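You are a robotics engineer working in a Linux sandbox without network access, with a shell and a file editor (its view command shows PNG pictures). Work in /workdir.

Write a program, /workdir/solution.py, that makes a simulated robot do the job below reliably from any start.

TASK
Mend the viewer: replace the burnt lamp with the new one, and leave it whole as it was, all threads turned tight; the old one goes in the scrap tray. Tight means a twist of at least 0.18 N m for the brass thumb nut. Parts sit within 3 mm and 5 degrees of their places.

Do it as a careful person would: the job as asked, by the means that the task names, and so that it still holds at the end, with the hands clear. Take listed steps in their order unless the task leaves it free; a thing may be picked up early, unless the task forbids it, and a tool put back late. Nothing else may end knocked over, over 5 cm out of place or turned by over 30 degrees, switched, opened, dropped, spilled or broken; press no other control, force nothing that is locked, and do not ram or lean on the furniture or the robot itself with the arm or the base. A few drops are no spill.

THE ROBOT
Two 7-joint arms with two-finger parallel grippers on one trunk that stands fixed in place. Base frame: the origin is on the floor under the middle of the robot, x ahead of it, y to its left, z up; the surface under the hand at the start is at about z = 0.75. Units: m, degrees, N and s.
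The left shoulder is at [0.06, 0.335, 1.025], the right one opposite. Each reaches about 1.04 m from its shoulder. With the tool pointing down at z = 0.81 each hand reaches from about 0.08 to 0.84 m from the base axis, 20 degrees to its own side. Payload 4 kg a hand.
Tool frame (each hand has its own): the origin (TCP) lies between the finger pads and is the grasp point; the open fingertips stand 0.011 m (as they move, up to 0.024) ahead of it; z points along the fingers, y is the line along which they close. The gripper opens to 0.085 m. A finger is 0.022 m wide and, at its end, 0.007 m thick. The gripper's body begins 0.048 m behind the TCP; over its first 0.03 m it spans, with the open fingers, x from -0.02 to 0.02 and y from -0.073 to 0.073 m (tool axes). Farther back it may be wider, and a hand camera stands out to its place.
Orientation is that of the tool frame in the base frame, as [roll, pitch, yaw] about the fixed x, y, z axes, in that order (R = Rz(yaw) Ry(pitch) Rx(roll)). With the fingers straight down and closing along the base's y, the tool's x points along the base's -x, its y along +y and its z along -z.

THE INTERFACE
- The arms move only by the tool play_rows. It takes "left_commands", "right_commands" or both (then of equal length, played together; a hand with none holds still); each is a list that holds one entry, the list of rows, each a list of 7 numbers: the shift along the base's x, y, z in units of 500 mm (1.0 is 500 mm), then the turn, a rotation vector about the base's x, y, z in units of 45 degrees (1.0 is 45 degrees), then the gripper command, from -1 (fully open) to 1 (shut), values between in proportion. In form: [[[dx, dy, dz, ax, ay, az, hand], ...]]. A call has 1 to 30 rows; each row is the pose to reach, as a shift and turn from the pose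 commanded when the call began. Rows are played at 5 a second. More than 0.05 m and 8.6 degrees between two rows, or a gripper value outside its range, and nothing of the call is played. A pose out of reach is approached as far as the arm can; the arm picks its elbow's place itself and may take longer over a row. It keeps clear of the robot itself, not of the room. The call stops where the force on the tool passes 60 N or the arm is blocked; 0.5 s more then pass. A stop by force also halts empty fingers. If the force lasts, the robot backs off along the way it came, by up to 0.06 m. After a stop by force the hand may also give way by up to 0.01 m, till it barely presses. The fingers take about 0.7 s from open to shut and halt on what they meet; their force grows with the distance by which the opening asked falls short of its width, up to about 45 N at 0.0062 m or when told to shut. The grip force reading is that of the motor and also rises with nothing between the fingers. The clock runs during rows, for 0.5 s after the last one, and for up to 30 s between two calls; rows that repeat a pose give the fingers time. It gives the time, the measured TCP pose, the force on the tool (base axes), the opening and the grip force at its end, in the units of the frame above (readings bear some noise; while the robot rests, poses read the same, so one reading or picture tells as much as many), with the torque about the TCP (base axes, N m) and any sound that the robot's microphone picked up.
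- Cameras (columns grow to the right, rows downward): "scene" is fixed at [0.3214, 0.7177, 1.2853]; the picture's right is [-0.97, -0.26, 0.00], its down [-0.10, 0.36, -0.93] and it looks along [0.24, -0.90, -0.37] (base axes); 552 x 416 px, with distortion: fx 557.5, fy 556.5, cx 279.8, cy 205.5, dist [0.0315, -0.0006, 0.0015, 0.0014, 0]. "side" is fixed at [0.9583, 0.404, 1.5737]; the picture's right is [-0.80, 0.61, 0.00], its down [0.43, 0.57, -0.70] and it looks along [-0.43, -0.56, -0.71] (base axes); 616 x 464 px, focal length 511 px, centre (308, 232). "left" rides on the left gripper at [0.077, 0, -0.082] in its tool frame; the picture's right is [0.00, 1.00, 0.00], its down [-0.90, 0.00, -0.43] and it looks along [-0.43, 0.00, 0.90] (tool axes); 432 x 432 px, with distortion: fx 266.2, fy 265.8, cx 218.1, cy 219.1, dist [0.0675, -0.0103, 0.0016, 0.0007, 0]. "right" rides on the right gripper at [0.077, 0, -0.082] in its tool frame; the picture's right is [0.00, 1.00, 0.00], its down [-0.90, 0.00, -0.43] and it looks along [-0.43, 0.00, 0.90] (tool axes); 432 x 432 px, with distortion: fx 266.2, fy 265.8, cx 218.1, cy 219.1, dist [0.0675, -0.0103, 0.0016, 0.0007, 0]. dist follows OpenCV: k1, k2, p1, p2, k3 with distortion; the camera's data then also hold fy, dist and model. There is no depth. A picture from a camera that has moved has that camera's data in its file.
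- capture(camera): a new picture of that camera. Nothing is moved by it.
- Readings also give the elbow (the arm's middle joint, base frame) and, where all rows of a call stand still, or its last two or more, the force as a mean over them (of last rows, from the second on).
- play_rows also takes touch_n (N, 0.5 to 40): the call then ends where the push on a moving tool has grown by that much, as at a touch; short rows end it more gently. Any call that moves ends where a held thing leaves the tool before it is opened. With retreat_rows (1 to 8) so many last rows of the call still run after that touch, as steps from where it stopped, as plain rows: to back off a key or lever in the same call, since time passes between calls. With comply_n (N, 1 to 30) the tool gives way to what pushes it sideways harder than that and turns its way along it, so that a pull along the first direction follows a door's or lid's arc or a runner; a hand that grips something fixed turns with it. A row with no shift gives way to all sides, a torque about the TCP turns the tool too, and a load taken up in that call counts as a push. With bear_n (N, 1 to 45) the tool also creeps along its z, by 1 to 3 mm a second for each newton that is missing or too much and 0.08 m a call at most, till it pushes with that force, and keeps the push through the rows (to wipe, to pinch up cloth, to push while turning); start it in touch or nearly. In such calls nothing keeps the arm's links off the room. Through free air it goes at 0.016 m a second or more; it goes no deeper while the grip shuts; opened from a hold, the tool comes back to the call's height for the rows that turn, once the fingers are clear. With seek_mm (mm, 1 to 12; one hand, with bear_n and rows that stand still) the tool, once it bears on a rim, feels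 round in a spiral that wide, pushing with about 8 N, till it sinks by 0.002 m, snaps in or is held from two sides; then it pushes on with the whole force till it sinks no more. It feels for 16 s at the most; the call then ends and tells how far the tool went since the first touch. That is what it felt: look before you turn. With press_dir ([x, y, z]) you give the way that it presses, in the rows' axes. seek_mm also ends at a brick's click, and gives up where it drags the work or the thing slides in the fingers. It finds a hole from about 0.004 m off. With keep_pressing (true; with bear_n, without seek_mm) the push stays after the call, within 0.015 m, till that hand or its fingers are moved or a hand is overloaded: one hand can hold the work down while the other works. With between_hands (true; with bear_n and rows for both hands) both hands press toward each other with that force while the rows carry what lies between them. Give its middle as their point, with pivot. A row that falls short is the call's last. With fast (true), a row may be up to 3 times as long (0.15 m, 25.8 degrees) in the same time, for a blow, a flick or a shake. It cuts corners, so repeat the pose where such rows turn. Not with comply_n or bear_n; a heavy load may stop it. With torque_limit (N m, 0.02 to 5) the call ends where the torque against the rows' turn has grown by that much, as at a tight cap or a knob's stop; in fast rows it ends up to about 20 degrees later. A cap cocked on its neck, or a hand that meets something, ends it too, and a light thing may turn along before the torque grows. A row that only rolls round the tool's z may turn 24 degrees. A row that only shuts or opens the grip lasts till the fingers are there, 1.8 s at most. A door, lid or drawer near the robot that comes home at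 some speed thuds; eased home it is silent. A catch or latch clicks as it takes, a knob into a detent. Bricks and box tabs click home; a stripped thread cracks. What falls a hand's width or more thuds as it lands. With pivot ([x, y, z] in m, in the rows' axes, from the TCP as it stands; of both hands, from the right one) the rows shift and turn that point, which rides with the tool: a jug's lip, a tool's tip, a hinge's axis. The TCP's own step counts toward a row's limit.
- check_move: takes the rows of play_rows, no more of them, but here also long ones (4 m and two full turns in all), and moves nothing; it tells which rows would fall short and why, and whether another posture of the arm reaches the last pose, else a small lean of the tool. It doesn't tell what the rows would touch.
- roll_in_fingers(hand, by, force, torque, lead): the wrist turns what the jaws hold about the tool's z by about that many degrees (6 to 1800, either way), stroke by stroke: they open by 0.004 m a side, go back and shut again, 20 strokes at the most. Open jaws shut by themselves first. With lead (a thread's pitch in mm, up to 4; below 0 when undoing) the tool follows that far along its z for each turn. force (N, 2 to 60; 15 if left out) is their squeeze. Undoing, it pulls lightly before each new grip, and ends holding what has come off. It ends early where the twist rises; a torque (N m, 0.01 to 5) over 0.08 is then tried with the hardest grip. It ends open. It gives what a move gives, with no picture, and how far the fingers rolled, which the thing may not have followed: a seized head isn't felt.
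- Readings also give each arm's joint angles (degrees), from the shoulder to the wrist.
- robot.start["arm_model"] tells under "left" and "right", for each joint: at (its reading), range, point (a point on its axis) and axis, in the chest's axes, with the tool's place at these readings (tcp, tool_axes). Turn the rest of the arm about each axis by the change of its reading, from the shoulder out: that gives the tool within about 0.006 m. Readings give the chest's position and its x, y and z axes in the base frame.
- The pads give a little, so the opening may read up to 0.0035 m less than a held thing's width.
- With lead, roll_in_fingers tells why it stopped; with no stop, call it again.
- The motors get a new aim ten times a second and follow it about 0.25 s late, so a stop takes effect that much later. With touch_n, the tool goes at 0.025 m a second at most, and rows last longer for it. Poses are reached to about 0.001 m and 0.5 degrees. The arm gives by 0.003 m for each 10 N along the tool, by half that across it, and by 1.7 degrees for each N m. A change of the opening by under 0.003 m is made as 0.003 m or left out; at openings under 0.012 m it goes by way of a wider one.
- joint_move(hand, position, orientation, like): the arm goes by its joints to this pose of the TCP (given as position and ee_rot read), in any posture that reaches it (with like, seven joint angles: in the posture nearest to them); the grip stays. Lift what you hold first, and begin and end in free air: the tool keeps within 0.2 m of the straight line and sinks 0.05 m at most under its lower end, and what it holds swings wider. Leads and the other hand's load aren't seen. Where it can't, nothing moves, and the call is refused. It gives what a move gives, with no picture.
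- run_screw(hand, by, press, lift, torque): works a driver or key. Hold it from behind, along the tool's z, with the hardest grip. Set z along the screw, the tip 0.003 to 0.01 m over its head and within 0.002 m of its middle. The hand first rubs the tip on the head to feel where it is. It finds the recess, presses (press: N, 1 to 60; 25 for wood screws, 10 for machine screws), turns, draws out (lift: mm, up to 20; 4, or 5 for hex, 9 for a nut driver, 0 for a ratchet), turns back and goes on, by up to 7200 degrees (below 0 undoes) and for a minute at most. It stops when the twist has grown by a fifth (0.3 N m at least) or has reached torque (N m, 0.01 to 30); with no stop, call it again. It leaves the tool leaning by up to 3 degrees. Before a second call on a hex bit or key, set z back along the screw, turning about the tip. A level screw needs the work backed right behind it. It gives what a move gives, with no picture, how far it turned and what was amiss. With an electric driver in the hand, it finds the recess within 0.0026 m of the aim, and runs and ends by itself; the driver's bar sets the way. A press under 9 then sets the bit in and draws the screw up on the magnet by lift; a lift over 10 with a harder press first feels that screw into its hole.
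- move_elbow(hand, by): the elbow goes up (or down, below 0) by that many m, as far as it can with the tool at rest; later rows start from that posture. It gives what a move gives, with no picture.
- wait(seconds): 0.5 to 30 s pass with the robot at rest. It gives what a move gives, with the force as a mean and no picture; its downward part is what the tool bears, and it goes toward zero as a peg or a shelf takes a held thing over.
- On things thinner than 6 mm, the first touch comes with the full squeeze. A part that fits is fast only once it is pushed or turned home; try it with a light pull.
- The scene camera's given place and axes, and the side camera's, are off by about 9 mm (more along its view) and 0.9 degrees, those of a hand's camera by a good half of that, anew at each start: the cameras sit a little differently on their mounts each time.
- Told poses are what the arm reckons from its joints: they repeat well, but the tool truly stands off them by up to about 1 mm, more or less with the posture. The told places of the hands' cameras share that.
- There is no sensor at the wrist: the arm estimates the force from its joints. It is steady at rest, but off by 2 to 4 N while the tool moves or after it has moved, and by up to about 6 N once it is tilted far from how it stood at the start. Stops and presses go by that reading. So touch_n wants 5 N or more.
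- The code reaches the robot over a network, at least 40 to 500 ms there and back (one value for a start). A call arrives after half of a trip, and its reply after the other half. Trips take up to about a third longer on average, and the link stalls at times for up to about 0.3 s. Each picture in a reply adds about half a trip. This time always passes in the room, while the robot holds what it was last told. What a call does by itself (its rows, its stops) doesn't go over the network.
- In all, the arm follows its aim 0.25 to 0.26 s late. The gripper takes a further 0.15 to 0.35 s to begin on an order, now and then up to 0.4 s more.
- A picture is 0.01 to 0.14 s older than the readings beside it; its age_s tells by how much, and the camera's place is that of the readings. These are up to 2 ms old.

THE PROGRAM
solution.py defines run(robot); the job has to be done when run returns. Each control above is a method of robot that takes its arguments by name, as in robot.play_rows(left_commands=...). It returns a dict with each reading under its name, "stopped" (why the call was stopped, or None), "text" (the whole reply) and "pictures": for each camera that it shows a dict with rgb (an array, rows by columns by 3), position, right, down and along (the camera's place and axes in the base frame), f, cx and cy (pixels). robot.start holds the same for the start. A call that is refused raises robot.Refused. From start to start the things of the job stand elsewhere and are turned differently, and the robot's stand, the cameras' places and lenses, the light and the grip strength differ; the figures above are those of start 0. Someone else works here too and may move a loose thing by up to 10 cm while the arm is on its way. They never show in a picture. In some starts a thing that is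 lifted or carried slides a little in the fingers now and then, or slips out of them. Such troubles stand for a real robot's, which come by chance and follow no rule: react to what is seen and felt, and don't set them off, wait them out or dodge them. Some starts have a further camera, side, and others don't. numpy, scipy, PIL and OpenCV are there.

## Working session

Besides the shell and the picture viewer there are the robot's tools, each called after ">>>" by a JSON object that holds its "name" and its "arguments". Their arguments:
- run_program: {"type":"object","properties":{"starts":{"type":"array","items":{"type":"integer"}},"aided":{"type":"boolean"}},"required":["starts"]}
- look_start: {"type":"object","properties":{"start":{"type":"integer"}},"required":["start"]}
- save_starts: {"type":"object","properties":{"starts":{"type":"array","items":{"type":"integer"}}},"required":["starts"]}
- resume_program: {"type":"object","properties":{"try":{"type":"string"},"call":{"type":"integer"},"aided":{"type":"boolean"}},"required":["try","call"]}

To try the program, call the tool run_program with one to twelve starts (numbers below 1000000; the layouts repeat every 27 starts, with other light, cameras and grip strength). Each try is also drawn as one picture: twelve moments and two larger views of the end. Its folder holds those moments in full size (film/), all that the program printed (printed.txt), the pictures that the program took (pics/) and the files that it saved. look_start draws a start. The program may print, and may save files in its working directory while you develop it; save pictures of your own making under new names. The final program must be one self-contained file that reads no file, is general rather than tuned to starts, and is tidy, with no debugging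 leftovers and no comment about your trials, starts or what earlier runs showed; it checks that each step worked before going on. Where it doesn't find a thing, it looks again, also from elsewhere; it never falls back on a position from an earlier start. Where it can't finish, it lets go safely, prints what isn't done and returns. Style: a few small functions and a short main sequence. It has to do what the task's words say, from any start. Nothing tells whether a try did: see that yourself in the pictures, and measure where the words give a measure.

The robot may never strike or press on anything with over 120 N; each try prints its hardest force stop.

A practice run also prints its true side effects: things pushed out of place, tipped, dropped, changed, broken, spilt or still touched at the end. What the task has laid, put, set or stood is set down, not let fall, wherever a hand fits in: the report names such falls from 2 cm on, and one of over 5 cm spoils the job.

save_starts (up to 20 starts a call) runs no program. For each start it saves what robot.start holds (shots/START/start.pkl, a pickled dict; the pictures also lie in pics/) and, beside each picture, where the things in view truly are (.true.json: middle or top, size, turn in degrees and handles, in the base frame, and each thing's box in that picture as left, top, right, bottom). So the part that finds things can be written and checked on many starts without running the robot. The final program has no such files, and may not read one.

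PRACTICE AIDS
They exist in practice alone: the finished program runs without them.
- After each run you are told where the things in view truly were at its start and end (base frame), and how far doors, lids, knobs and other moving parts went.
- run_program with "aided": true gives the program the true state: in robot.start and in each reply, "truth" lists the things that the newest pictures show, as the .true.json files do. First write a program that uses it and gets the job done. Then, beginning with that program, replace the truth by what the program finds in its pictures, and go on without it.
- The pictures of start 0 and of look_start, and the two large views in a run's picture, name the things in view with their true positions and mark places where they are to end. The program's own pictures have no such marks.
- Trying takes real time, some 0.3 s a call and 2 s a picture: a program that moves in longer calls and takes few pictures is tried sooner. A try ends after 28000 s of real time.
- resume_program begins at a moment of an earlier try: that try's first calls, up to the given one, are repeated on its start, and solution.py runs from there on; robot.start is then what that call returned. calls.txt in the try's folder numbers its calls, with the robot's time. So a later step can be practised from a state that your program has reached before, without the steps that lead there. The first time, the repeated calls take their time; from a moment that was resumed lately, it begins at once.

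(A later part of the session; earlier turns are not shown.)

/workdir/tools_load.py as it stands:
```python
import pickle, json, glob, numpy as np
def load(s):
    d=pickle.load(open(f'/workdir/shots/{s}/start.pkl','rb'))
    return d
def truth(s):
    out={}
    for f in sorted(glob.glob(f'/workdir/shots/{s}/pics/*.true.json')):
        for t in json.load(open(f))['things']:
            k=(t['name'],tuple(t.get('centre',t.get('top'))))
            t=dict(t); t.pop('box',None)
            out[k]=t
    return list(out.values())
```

View /workdir/v/s0_scene.png

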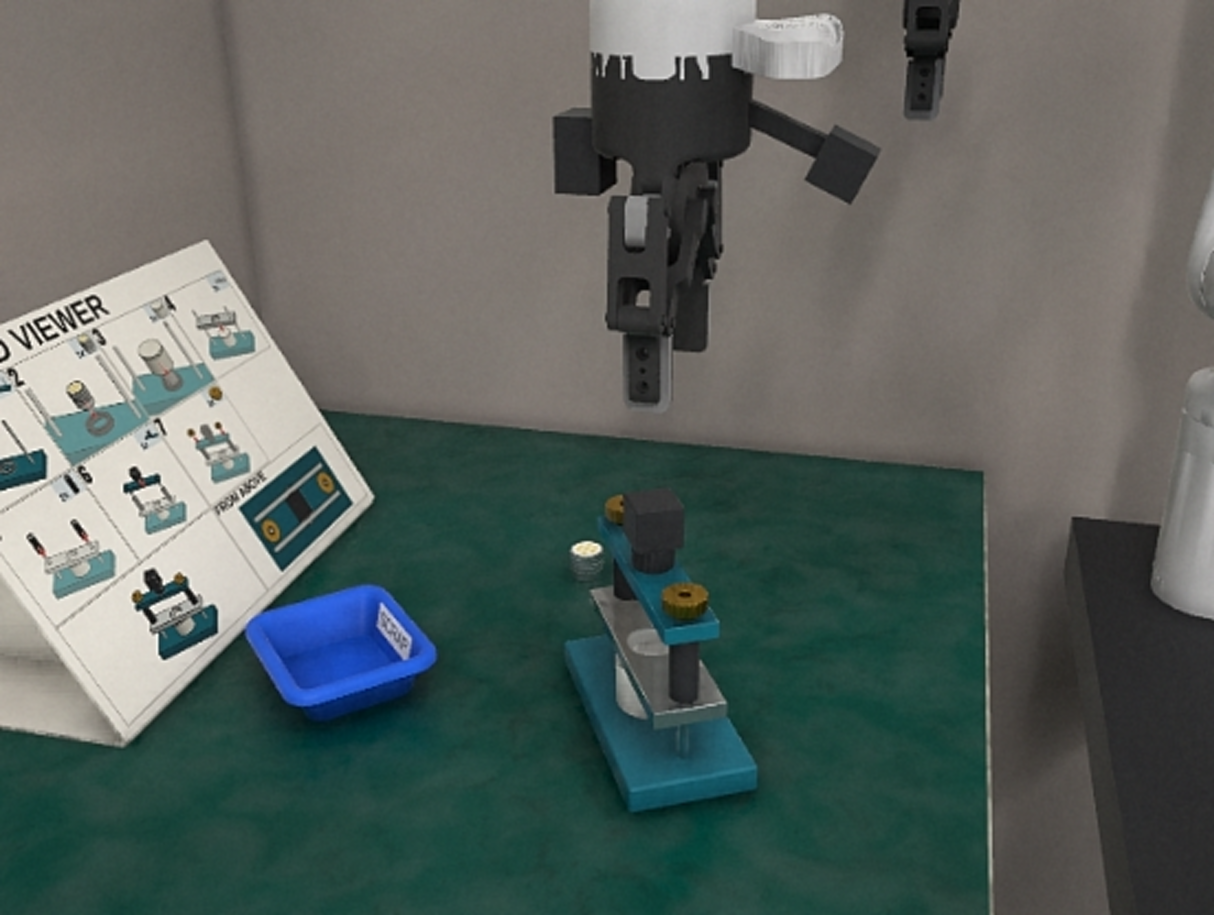

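View /workdir/v/s0_side.png

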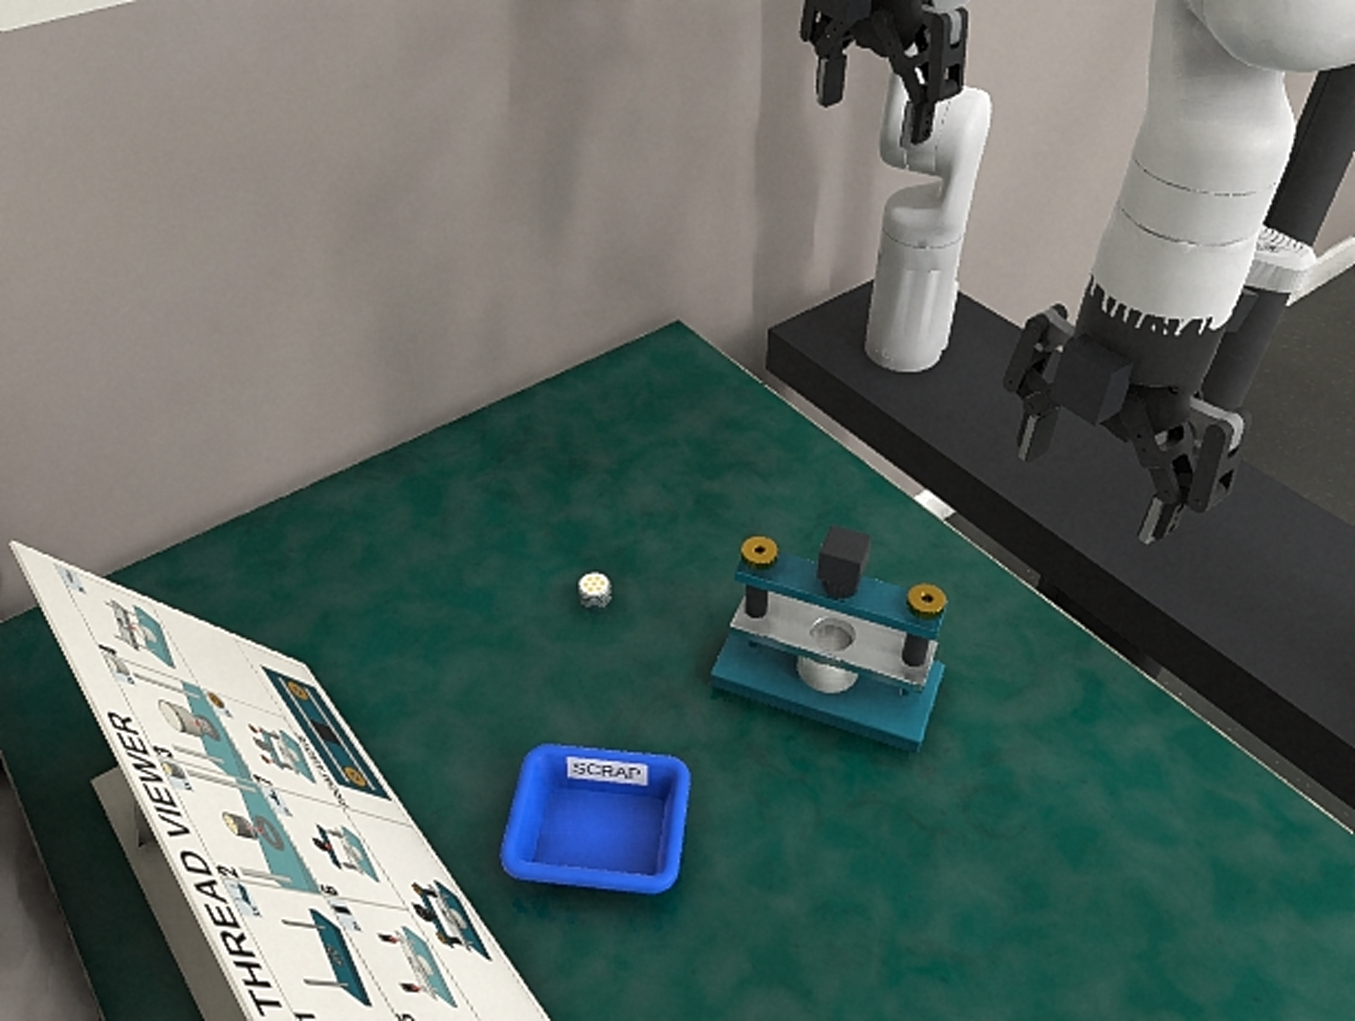

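```bash
cd /workdir; python3 -c "
from tools_load import *
for s in range(27):
    d=load(s)
    T={}
    for t in truth(s): T.setdefault(t['name'],t)
    f=lambda n:(T[n].get('centre',T[n].get('top'))[:2],T[n]['yaw']) if n in T else None
    print(s, len(d['pictures']), 'V',f('viewer base'),'L',f('lamp'),'T',f('scrap tray'), T['viewer base']['foot_top_z'], [k for k in T if k not in ('viewer base','lamp','scrap tray','white diffuser','stage plate','camera bridge','black spacer sleeve','brass thumb nut')], np.round(d['pictures']['scene']['position'],2), d['pictures']['left']['f'])
"
```

```text
0 4 V ([0.482, -0.01], -60.0) L ([0.593, -0.215], 90.0) T ([0.73, -0.007], -44.0) [0.75, 0.891] [] [0.32 0.72 1.29] 266.2
1 4 V ([0.728, 0.145], -102.0) L ([0.489, 0.106], 128.0) T ([0.66, -0.135], -133.0) [0.75, 0.891] [] [0.32 0.71 1.28] 266.2
2 4 V ([0.642, 0.112], -43.0) L ([0.671, -0.107], -168.0) T ([0.57, -0.215], 90.0) [0.75, 0.891] [] [ 0.03 -0.    1.5 ] 266.2
3 4 V ([0.561, 0.024], -165.0) L ([0.643, 0.178], 99.0) T ([0.52, -0.215], 90.0) [0.75, 0.891] [] [-0.18  0.31  1.25] 266.2
4 4 V ([0.664, -0.021], -171.0) L ([0.76, 0.163], 111.0) T ([0.57, -0.265], 90.0) [0.75, 0.891] [] [0.15 0.62 1.23] 266.2
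5 4 V ([0.672, -0.024], -109.0) L ([0.548, -0.014], -68.0) T ([0.523, -0.156], -87.0) [0.75, 0.891] [] [0.01 0.93 1.26] 266.2
6 4 V ([0.583, 0.149], -81.0) L ([0.426, 0.11], -47.0) T ([0.602, -0.117], 82.0) [0.75, 0.891] [] [0.05 0.58 1.29] 266.2
7 4 V ([0.552, 0.067], -81.0) L ([0.741, 0.07], 169.0) T ([0.52, -0.215], 90.0) [0.75, 0.891] [] [0.04 1.07 1.25] 266.2
8 4 V ([0.705, 0.09], -123.0) L ([0.479, 0.126], -12.0) T ([0.5, -0.007], -30.0) [0.75, 0.891] [] [0.03 0.62 1.21] 266.2
9 4 V ([0.627, 0.128], -45.0) L ([0.574, 0.296], 22.0) T ([0.598, -0.134], -134.0) [0.75, 0.891] [] [0.97 0.74 1.17] 266.2
10 4 V ([0.525, 0.071], -100.0) L ([0.562, -0.086], 131.0) T ([0.52, -0.265], 90.0) [0.75, 0.891] [] [0.25 0.65 1.23] 266.2
11 4 V ([0.523, -0.049], -80.0) L ([0.589, 0.124], 96.0) T ([0.693, -0.109], -98.0) [0.75, 0.891] [] [0.08 0.61 1.31] 266.2
12 4 V ([0.488, 0.062], -88.0) L ([0.721, 0.161], 169.0) T ([0.702, -0.034], 76.0) [0.75, 0.891] [] [0.07 0.6  1.32] 266.2
13 4 V ([0.635, -0.006], -58.0) L ([0.64, 0.168], 122.0) T ([0.57, -0.315], 90.0) [0.75, 0.891] [] [0.42 0.7  1.1 ] 266.2
14 4 V ([0.685, 0.042], -119.0) L ([0.409, 0.177], -159.0) T ([0.57, -0.215], 90.0) [0.75, 0.891] [] [0.18 1.03 1.23] 266.2
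15 4 V ([0.637, 0.2], -58.0) L ([0.682, -0.11], 148.0) T ([0.562, -0.006], -82.0) [0.75, 0.891] [] [0.51 0.85 1.23] 266.2
16 4 V ([0.487, 0.061], -50.0) L ([0.7, 0.058], -68.0) T ([0.687, -0.116], -113.0) [0.75, 0.891] ['green catch cup'] [0.16 0.75 1.15] 266.2
17 4 V ([0.478, 0.044], -44.0) L ([0.716, 0.107], -93.0) T ([0.713, -0.004], -101.0) [0.75, 0.891] [] [0.57 0.95 1.13] 266.2
18 4 V ([0.56, 0.072], -63.0) L ([0.712, 0.029], 94.0) T ([0.67, -0.215], 90.0) [0.75, 0.891] [] [0.99 0.63 1.24] 266.2
19 4 V ([0.561, -0.063], -56.0) L ([0.595, 0.162], -146.0) T ([0.742, -0.028], 75.0) [0.75, 0.891] [] [0.81 0.76 1.3 ] 266.2
20 4 V ([0.637, 0.067], -152.0) L ([0.625, 0.236], 80.0) T ([0.57, -0.215], 90.0) [0.75, 0.891] [] [-0.11  0.83  1.4 ] 266.2
21 4 V ([0.697, 0.115], -91.0) L ([0.511, 0.065], 178.0) T ([0.57, -0.215], 90.0) [0.75, 0.891] [] [0.15 0.69 1.15] 266.2
22 4 V ([0.587, 0.062], -99.0) L ([0.733, 0.229], 102.0) T ([0.658, -0.158], -112.0) [0.75, 0.891] [] [0.27 0.72 1.19] 266.2
23 4 V ([0.539, -0.014], -88.0) L ([0.51, 0.12], 90.0) T ([0.57, -0.265], 90.0) [0.75, 0.891] [] [0.26 1.4  1.3 ] 266.2
24 4 V ([0.693, 0.141], -64.0) L ([0.54, 0.029], -12.0) T ([0.567, -0.101], 47.0) [0.75, 0.891] [] [-0.12  0.92  1.32] 266.2
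25 4 V ([0.623, 0.104], -97.0) L ([0.457, 0.028], 143.0) T ([0.581, -0.089], -18.0) [0.75, 0.891] ['green catch cup'] [0.1  0.61 1.29] 266.2
26 4 V ([0.598, -0.06], -90.0) L ([0.417, 0.044], 65.0) T ([0.52, -0.265], 90.0) [0.75, 0.891] [] [0.28 0.67 1.12] 266.2
```

```bash
cd /workdir; python3 -c "
from tools_load import *
import cv2
for c,n in [('side',3),('scene',3),('left',4),('right',4)]:
    ims=[]
    for s in range(27):
        im=load(s)['pictures'][c]['rgb'][:,:,::-1].copy()
        if c in('side','scene'): im=cv2.resize(im,(616,464))
        cv2.putText(im,str(s),(5,25),0,0.9,(0,255,255),2)
        ims.append(im)
    per=n*3
    for k in range(0,27,per):
        g=ims[k:k+per]
        while len(g)<per: g.append(np.zeros_like(ims[0]))
        cv2.imwrite(f'v/m_{c}_{k//per}.jpg',np.vstack([np.hstack(g[i*n:(i+1)*n]) for i in range(3)]),[1,88])
"; ls v
```

```text
m_left_0.jpg
m_left_1.jpg
m_left_2.jpg
m_right_0.jpg
m_right_1.jpg
m_right_2.jpg
m_scene_0.jpg
m_scene_1.jpg
m_scene_2.jpg
m_side_0.jpg
m_side_1.jpg
m_side_2.jpg
s0_left.png
s0_right.png
s0_scene.png
s0_side.png
```

View /workdir/v/m_side_0.jpg

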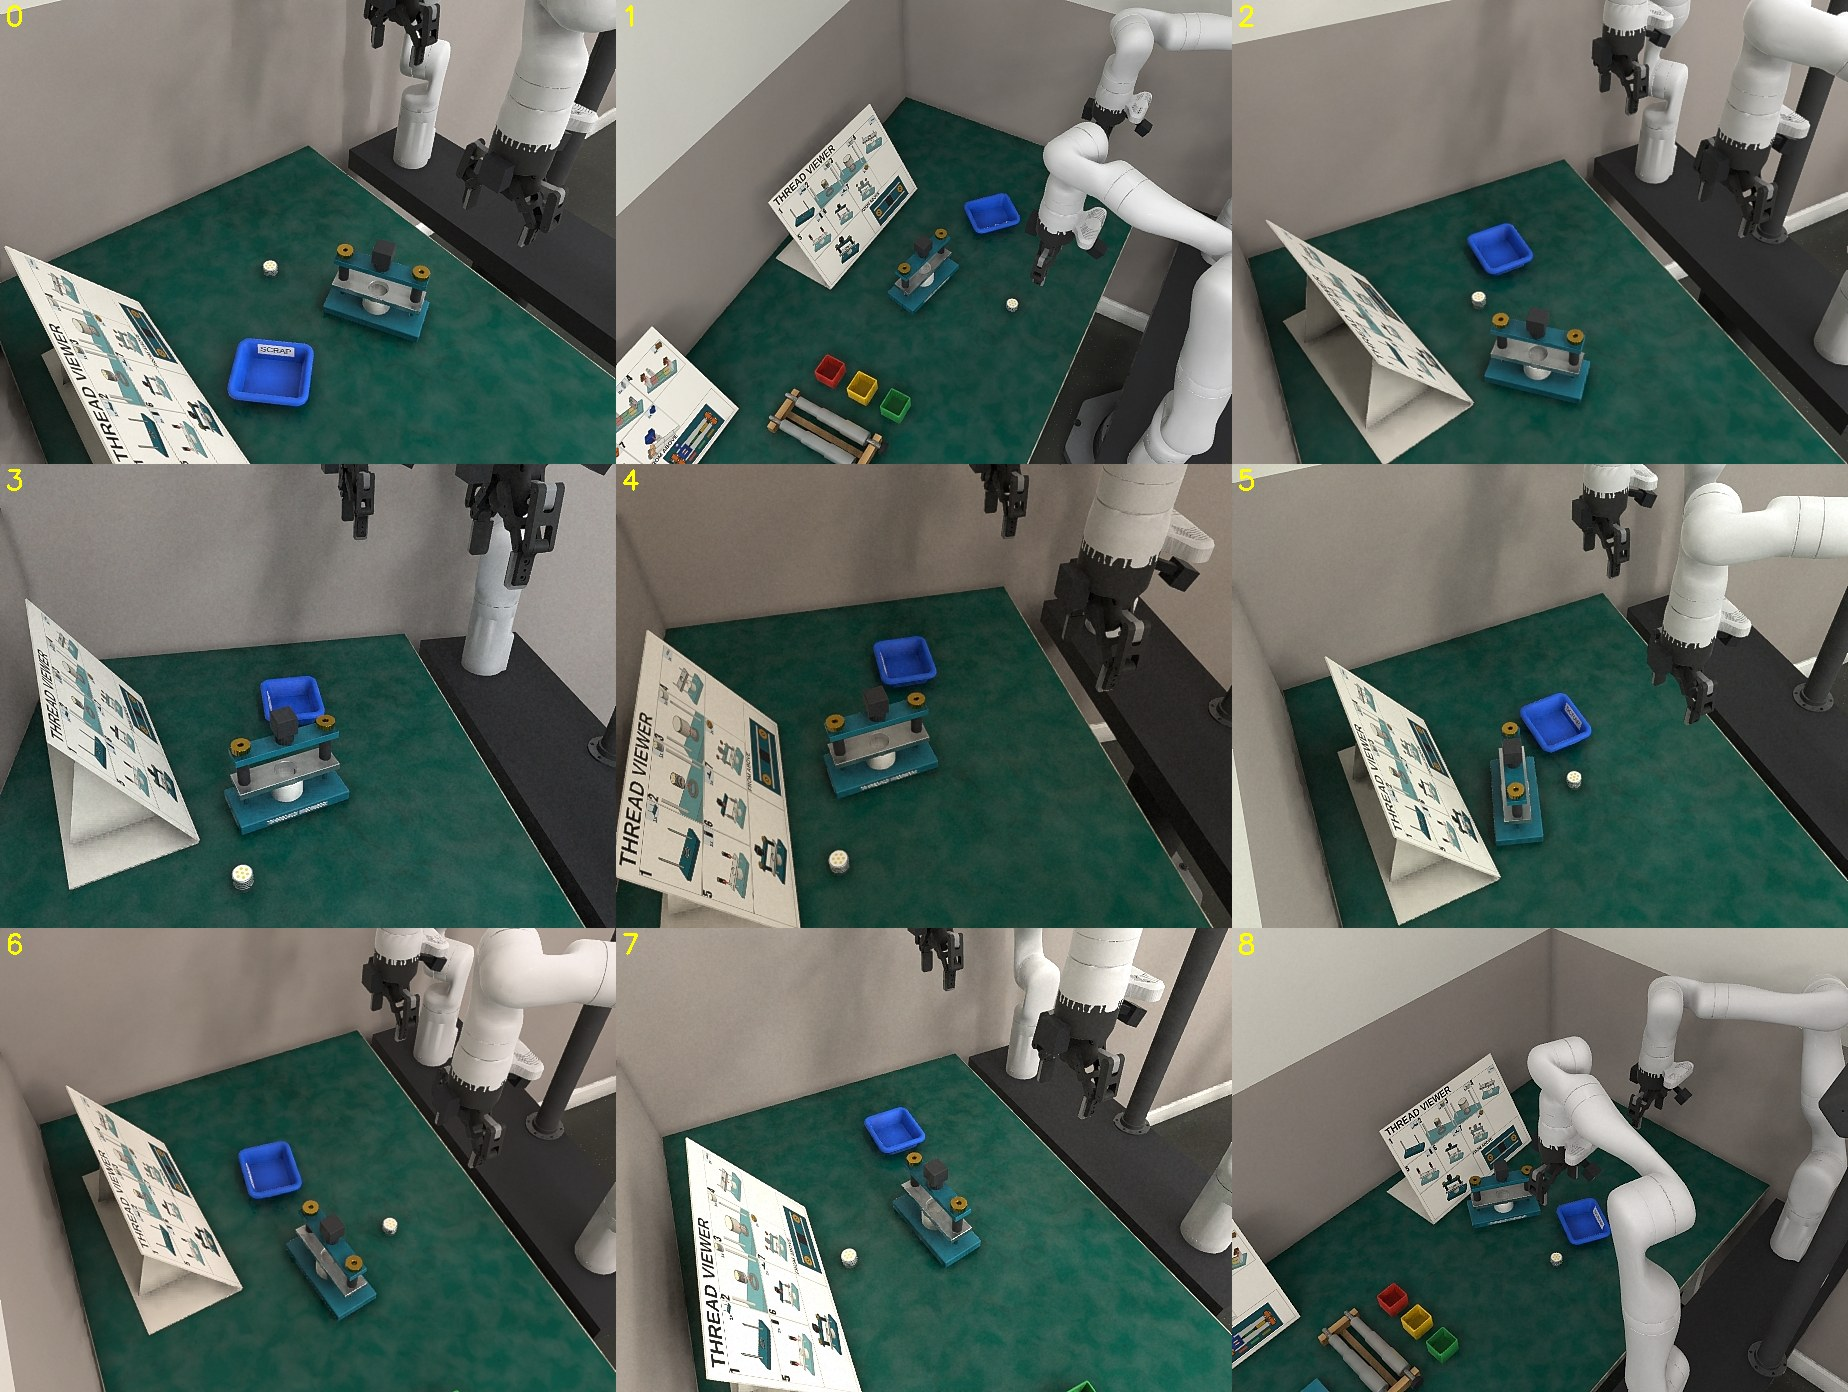

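View /workdir/v/m_scene_1.jpg

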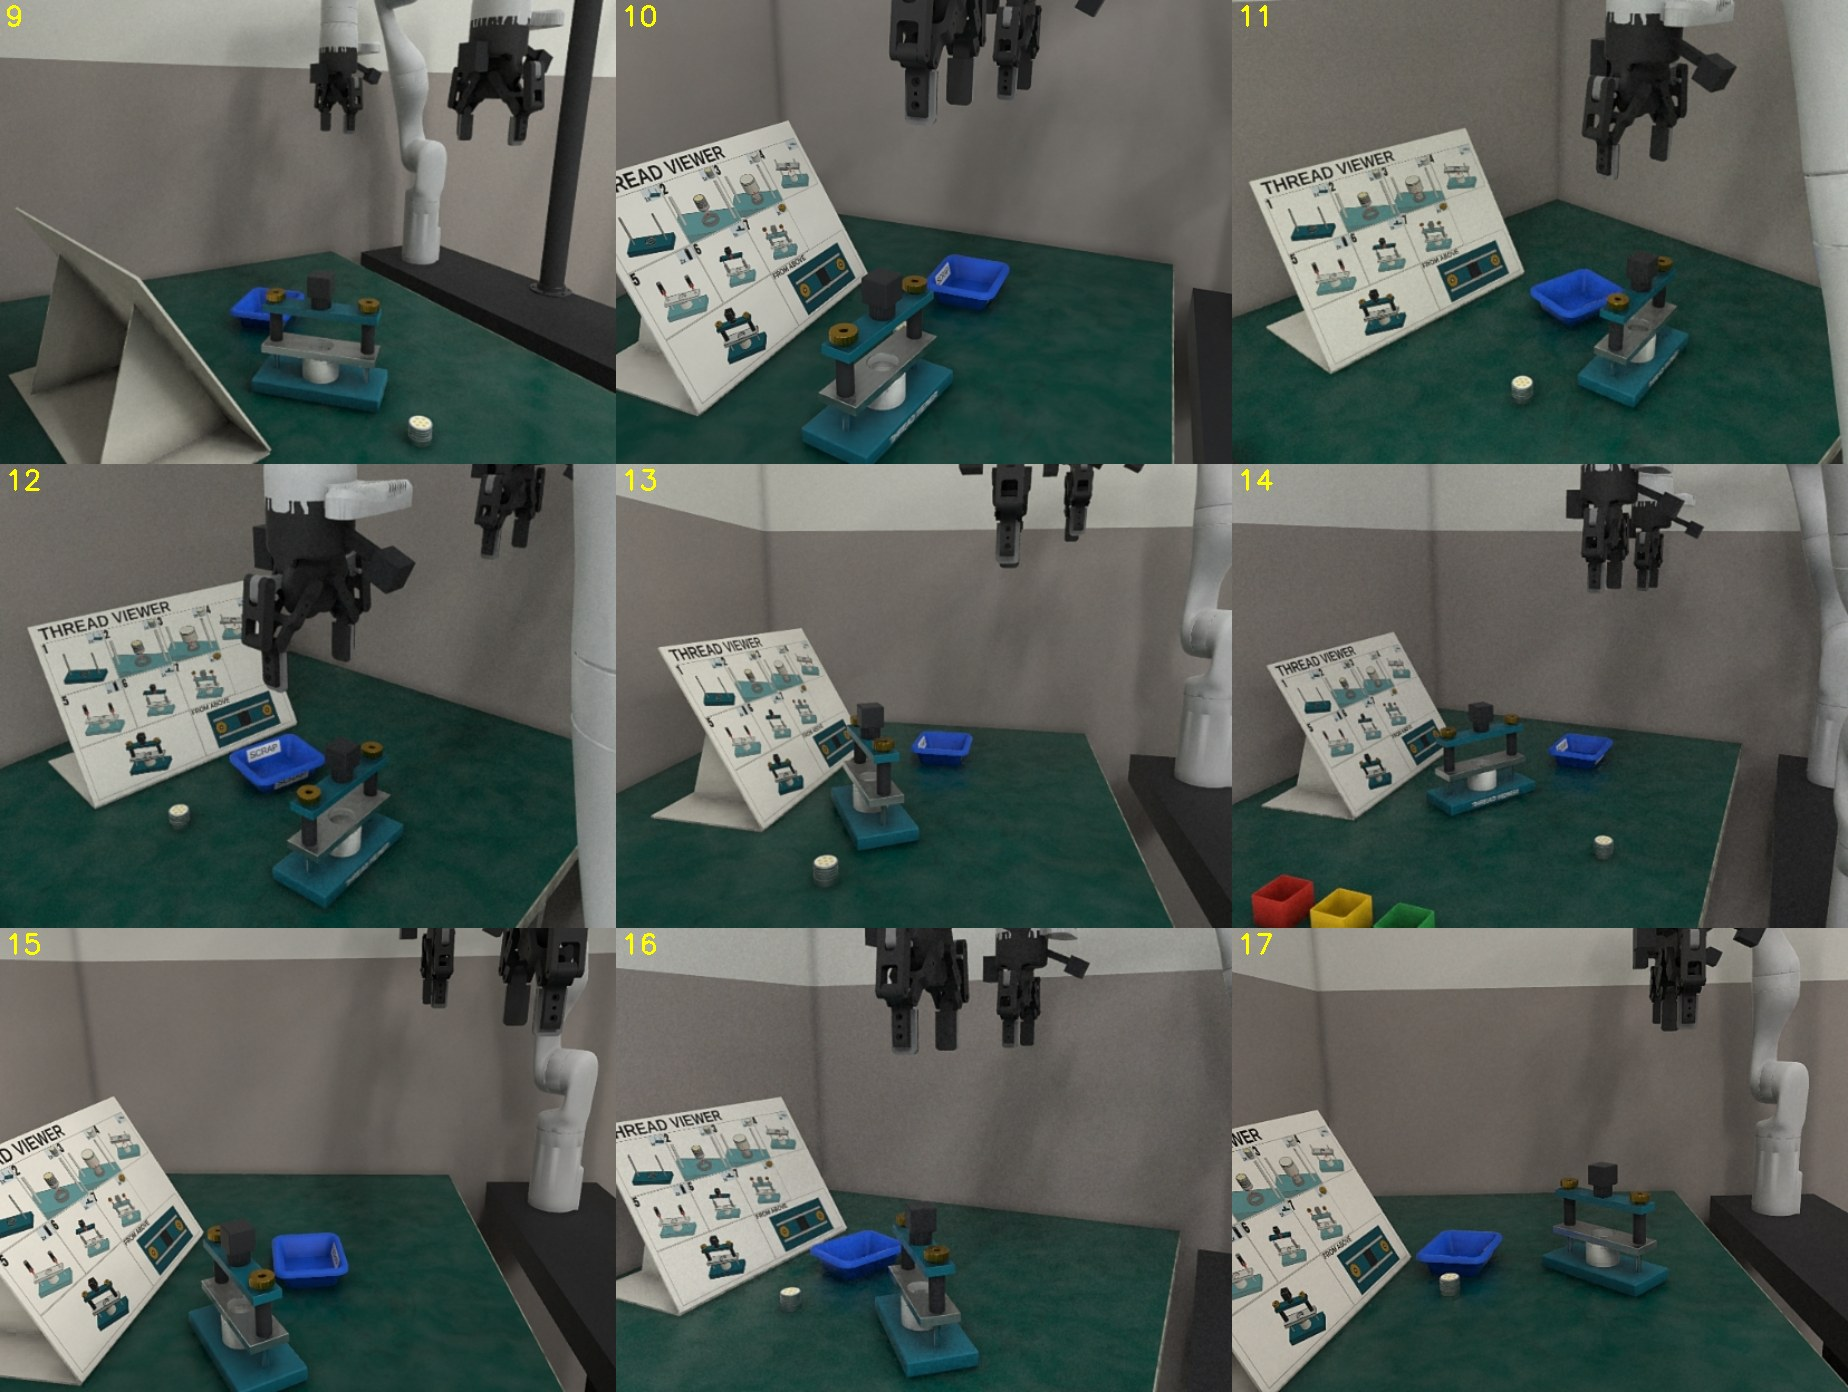

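View /workdir/v/m_side_2.jpg

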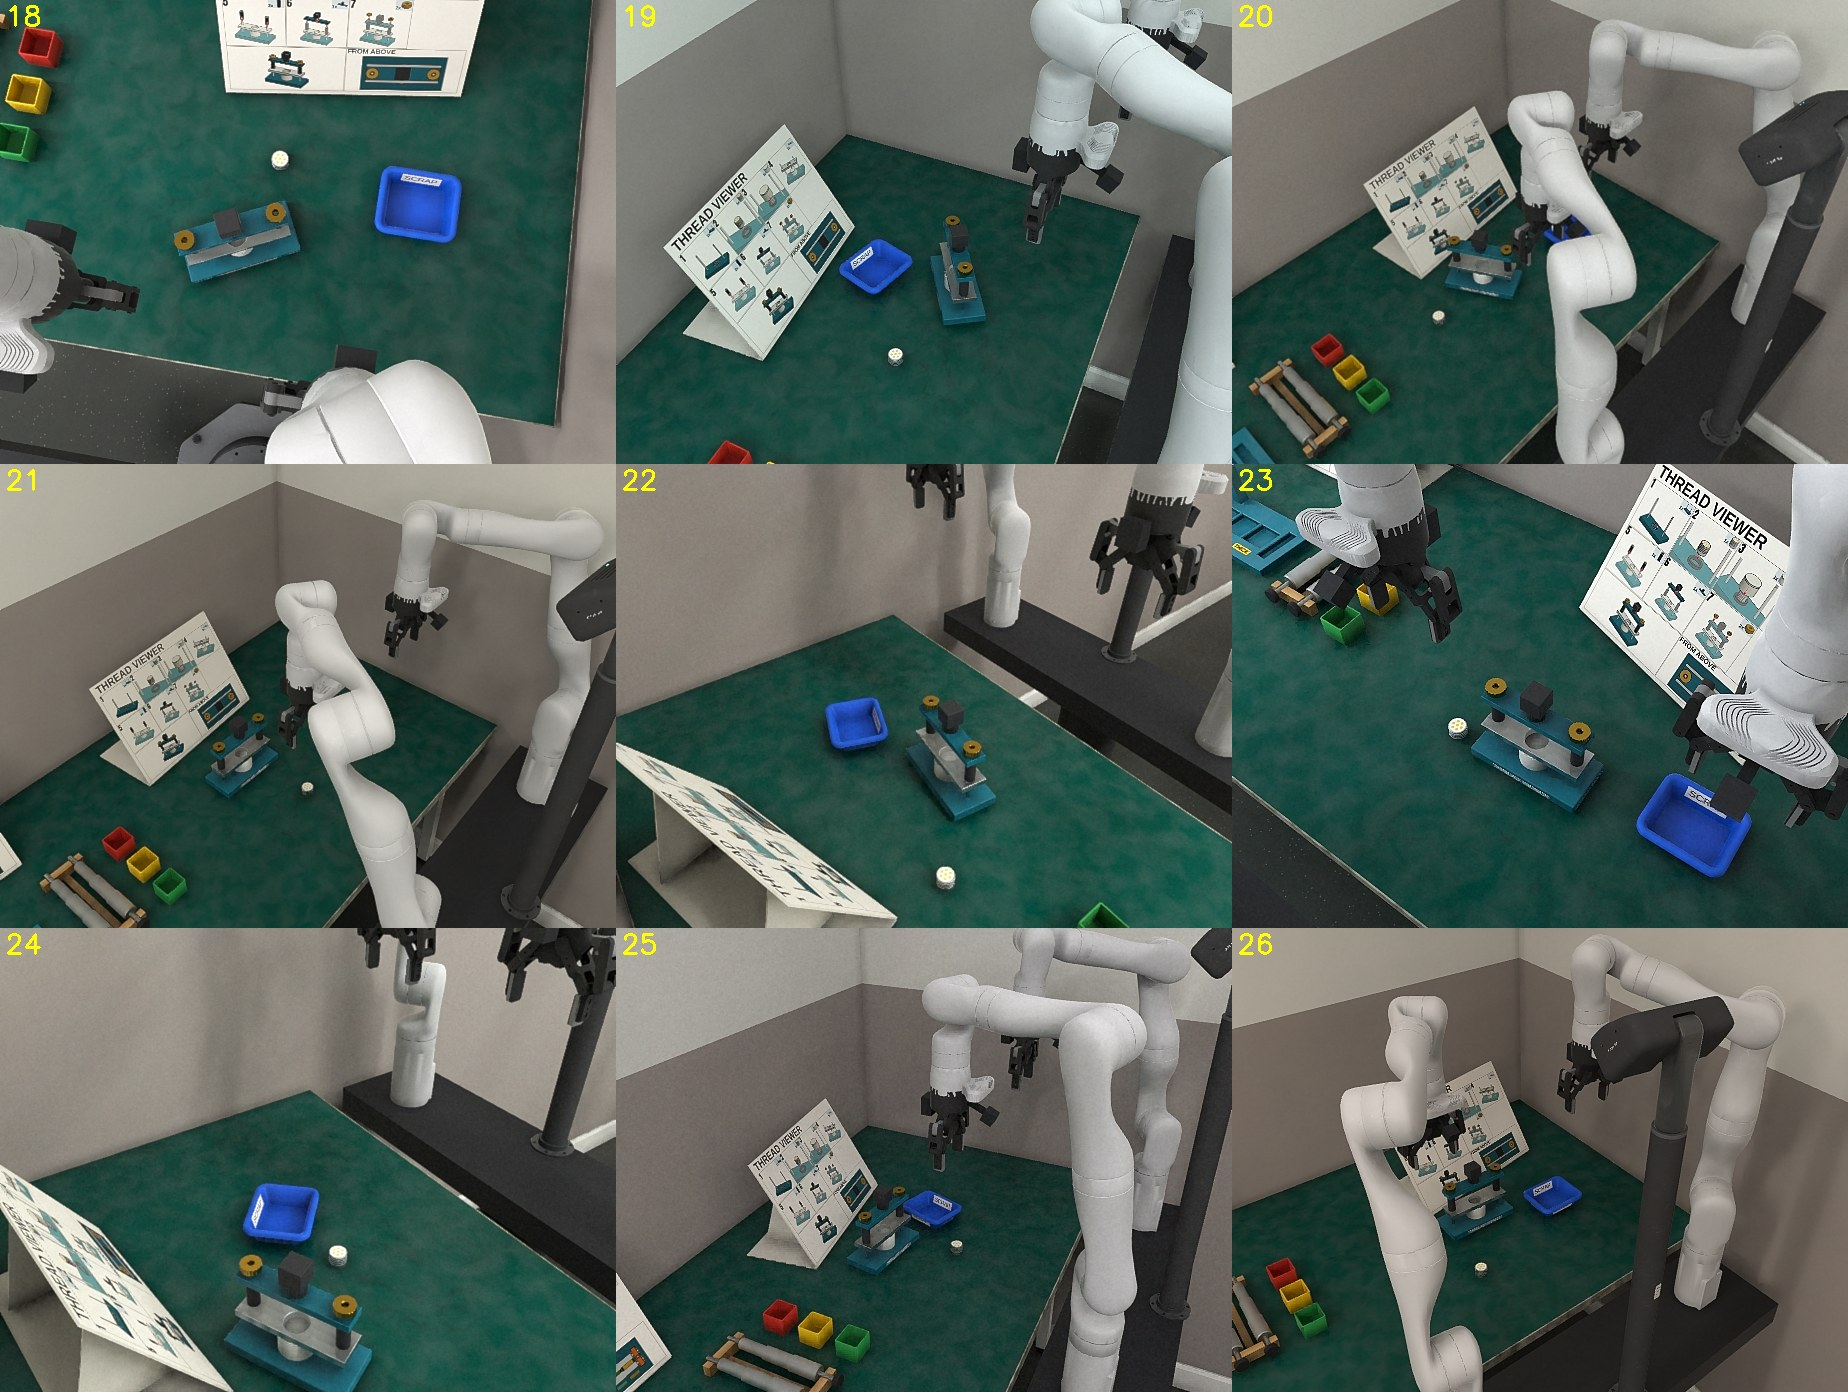

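```bash
cd /workdir; cat > lib0.py <<'E'
import numpy as np, pickle
from scipy.spatial.transform import Rotation as Rot
def down(yaw):
    return Rot.from_euler('z',yaw,degrees=True)*Rot.from_euler('xyz',[180,0,180],degrees=True)
class Arm:
    def __init__(s,robot,side):
        s.r=robot; s.side=side; s.g=-1.0; s.take(robot.start,True)
    def take(s,rep,sync):
        s.rep=rep
        s.mp=np.array(rep[s.side+'_position'],float); s.mR=Rot.from_euler('xyz',rep[s.side+'_ee_rot'],degrees=True)
        s.gap=rep[s.side+'_finger_gap']; s.F=np.array(rep[s.side+'_force'])
        if sync: s.p=s.mp.copy(); s.R=s.mR
    def rows(s,p,R,g,step=0.045,turn=8,hold=0):
        d=p-s.p; rv=(R*s.R.inv()).as_rotvec(degrees=True)
        n=max(1,int(np.ceil(max(np.linalg.norm(d)/step,np.linalg.norm(rv)/turn))))
        return d,rv,n
    def go(s,p=None,R=None,g=None,step=0.045,turn=8,hold=0,**kw):
        p=s.p if p is None else np.array(p,float); R=s.R if R is None else R
        if g is not None: s.g=g
        while True:
            d,rv,n=s.rows(p,R,s.g,step,turn)
            m=min(n,30-hold)
            rows=[list(d*k/n/0.5)+list(rv*k/n/45)+[s.g] for k in range(1,m+1)]
            rows+= [rows[-1]]*hold
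            rep=s.r.play_rows(**{s.side+'_commands':[[list(map(float,r)) for r in rows]]},**kw)
            s.p=s.p+d*m/n; s.R=Rot.from_rotvec(rv*m/n,degrees=True)*s.R
            s.take(rep,rep['stopped'] is not None)
            if rep['stopped'] or m==n: break
        return rep
    def show(s,tag=''):
        r=s.rep
        print(tag,'t',r['t'],'cmd',np.round(s.p,4),'pos',s.mp,'rot',r[s.side+'_ee_rot'],'F',s.F,'T',r[s.side+'_ft_torque'],'gap',s.gap,r[s.side+'_finger_force'],'J',r[s.side+'_joint angles'],'stop',r['stopped'])
def grip(w): return float(np.clip(1-2*w/0.085,-1,1))
def thing(rep,name): return [t for t in rep['truth'] if t['name']==name]
E
cat lib0.py > solution.py; cat >> solution.py <<'E'
def run(robot):
    print(type(robot.start['truth']), robot.start['truth'])
    L=Arm(robot,'left'); R=Arm(robot,'right')
    rep=L.go([0.35,0.4,1.15]); L.show(); print(rep['text']); print(rep.keys(), list(rep['pictures']))
    tilt=lambda a:Rot.from_euler('y',-a,degrees=True)
    for y in (-0.2,-0.1,0.0):
        for x,z in ((0.74,1.0),(0.72,0.93)):
            R.go([x,y,z+0.1],tilt(25)*down(0)); R.go([x,y,z]); R.show()
            rep=robot.capture(camera='right')
    print(rep['text'])
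    R.go([0.6,0.0,1.1],down(0))
    c=np.array(thing(robot.start,'viewer base')[0]['centre'])
    R.go([c[0],c[1],1.0],down(30)); robot.capture(camera='right'); R.show()
    u=np.array([np.cos(np.radians(30)),np.sin(np.radians(30)),0])
    R.go(c*[1,1,0]+[0,0,0.96]-0.08*u); robot.capture(camera='right'); R.show()
    R.go(c*[1,1,0]+[0,0,0.85]-0.08*u); robot.capture(camera='right'); R.show()
    R.go(c*[1,1,0]+[0,0,0.80]-0.08*u); robot.capture(camera='right'); R.show()
    R.go(c*[1,1,0]+[0,0,1.0]-0.08*u)
    l=np.array(thing(robot.start,'lamp')[0]['centre'])
    R.go([l[0],l[1],1.0],down(0))
    R.go([l[0],l[1],0.85]); robot.capture(camera='right'); R.show()
    R.go([l[0],l[1],0.80]); robot.capture(camera='right'); R.show()
    R.go([l[0],l[1],0.775]); robot.capture(camera='right'); R.show()
E
```

```text
(no output)
```

>>> {"name": "run_program", "arguments": {"starts": [0], "aided": true}}

```text
start 0: the program ran to its end; ended at 41 s after 36 calls; force stops 0; side effects: none; picture: runs/003_start0/film.png
truly, at the start (base frame, m): viewer base middle [0.482, -0.01, 0.821], turned -60.0 degrees; lamp middle [0.593, -0.215, 0.763], turned 90.0 degrees; white diffuser middle [0.482, -0.01, 0.79], turned -60.0 degrees; stage plate middle [0.482, -0.01, 0.814], turned -60.0 degrees; camera bridge middle [0.482, -0.01, 0.901], turned -60.0 degrees; black spacer sleeve middle [0.447, 0.05, 0.845], turned -60.0 degrees; black spacer sleeve middle [0.517, -0.071, 0.845], turned -60.0 degrees; brass thumb nut middle [0.447, 0.05, 0.889], turned -60.0 degrees; brass thumb nut middle [0.517, -0.071, 0.889], turned -60.0 degrees; scrap tray top [0.73, -0.007, 0.753], turned -44.0 degrees
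truly, at the end (base frame, m): viewer base middle [0.482, -0.01, 0.821], turned -60.0 degrees; lamp middle [0.593, -0.215, 0.763], turned 90.0 degrees; white diffuser middle [0.482, -0.01, 0.79], turned -60.0 degrees; stage plate middle [0.482, -0.01, 0.814], turned -60.0 degrees; camera bridge middle [0.482, -0.01, 0.901], turned -60.0 degrees; black spacer sleeve middle [0.447, 0.05, 0.845], turned -60.0 degrees; black spacer sleeve middle [0.517, -0.071, 0.845], turned -60.0 degrees; brass thumb nut middle [0.447, 0.05, 0.889], turned -60.0 degrees; brass thumb nut middle [0.517, -0.071, 0.889], turned -60.0 degrees; scrap tray top [0.73, -0.007, 0.753], turned -44.0 degrees; scrap tray middle [0.73, -0.007, 0.77], turned 136.0 degrees; leaflet middle [0.94, -0.099, 0.883], turned -89.0 degrees; green catch cup middle [0.565, 0.435, 0.771], turned -90.0 degrees
0.04, 0.01] gap 0.0853 0.0 J [15.6, 37.8, 4.7, 66.1, 2.9, 51.7, 166.2] stop None
 t 11.8 cmd [ 0.72 -0.2   0.93] pos [ 0.7197 -0.1995  0.9295] rot [179.9, 25.0, 180.0] F [ 1.6  0.1 -0.6] T [0.29, 0.21, -0.07] gap 0.0853 0.0 J [14.6, 38.9, 1.7, 78.0, 7.2, 39.0, 161.8] stop None
 t 15.2 cmd [ 0.74 -0.1   1.  ] pos [ 0.7392 -0.0996  1.    ] rot [179.9, 25.0, 180.0] F [1.7 1.  0.4] T [0.03, 0.13, 0.02] gap 0.0853 0.1 J [23.8, 42.6, 2.6, 57.3, 8.8, 57.1, 154.5] stop None
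 t 17.8 cmd [ 0.72 -0.1   0.93] pos [ 0.7202 -0.0996  0.9306] rot [179.9, 25.1, 180.0] F [ 1.2  2.4 -1.7] T [-0.03, -0.27, -0.24] gap 0.0853 0.2 J [25.4, 42.9, 4.0, 69.9, 9.7, 44.3, 151.4] stop None
 t 21.6 cmd [0.74 0.   1.  ] pos [0.7403 0.     1.0008] rot [179.9, 25.1, 180.0] F [ 3.2  1.5 -0.2] T [-0.04, 0.39, -0.02] gap 0.0853 0.1 J [31.7, 50.7, 2.6, 41.0, 11.3, 66.7, 147.0] stop None
 t 24.3 cmd [0.72 0.   0.93] pos [7.196e-01 4.000e-04 9.295e-01] rot [179.9, 25.0, 180.0] F [1.4 1.4 1.1] T [-0.07, 0.04, -0.02] gap 0.0853 0.1 J [33.7, 49.7, 4.5, 56.3, 11.6, 53.1, 143.3] stop None
taken
 t 28.9 cmd [ 0.482 -0.01   1.   ] pos [ 0.4887 -0.0099  0.9911] rot [-179.8, 1.4, -150.0] F [-1.4  0.9 -1. ] T [0.04, -0.23, -0.12] gap 0.0853 0.0 J [29.8, 32.8, -12.4, 72.5, 7.4, 74.0, 167.9] stop None
 t 30.3 cmd [ 0.4127 -0.05    0.96  ] pos [ 0.4194 -0.0505  0.9499] rot [-179.9, 1.4, -150.2] F [ 0.1  1.9 -1.7] T [-0.05, -0.12, -0.03] gap 0.0853 0.0 J [28.2, 24.9, -14.0, 94.0, 7.2, 60.5, 165.4] stop None
 t 31.8 cmd [ 0.4127 -0.05    0.85  ] pos [ 0.4189 -0.0504  0.84  ] rot [-179.9, 1.2, -150.1] F [-0.2  0.6  0.3] T [-0.04, -0.21, 0.03] gap 0.0853 0.0 J [28.0, 34.5, -14.7, 102.4, 12.5, 43.5, 160.7] stop None
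 t 33.1 cmd [ 0.4127 -0.05    0.8   ] pos [ 0.4196 -0.0493  0.79  ] rot [-179.9, 1.2, -150.1] F [-0.4  0.3 -1. ] T [0.06, -0.1, 0.09] gap 0.0853 0.1 J [29.1, 39.9, -13.3, 104.5, 15.0, 36.2, 158.5] stop None
 t 38.4 cmd [ 0.593 -0.215  0.85 ] pos [ 0.5998 -0.2147  0.8398] rot [180.0, 1.6, -179.9] F [-1.2  0.3 -1.9] T [0.08, -0.28, -0.06] gap 0.0853 0.0 J [8.4, 43.5, -6.5, 82.2, 6.0, 53.1, 163.5] stop None
 t 39.7 cmd [ 0.593 -0.215  0.8  ] pos [ 0.5998 -0.215   0.7908] rot [180.0, 1.6, -179.9] F [-0.4 -0.1 -1.2] T [0.17, -0.17, -0.08] gap 0.0853 0.3 J [7.0, 47.9, -8.9, 84.3, 9.5, 46.9, 160.8] stop None
 t 40.8 cmd [ 0.593 -0.215  0.775] pos [ 0.5996 -0.2146  0.7654] rot [180.0, 1.6, -179.9] F [-1.7  1.1 -0.1] T [0.09, -0.43, -0.01] gap 0.0853 0.0 J [7.1, 50.3, -8.7, 85.0, 10.2, 43.9, 160.2] stop None
```

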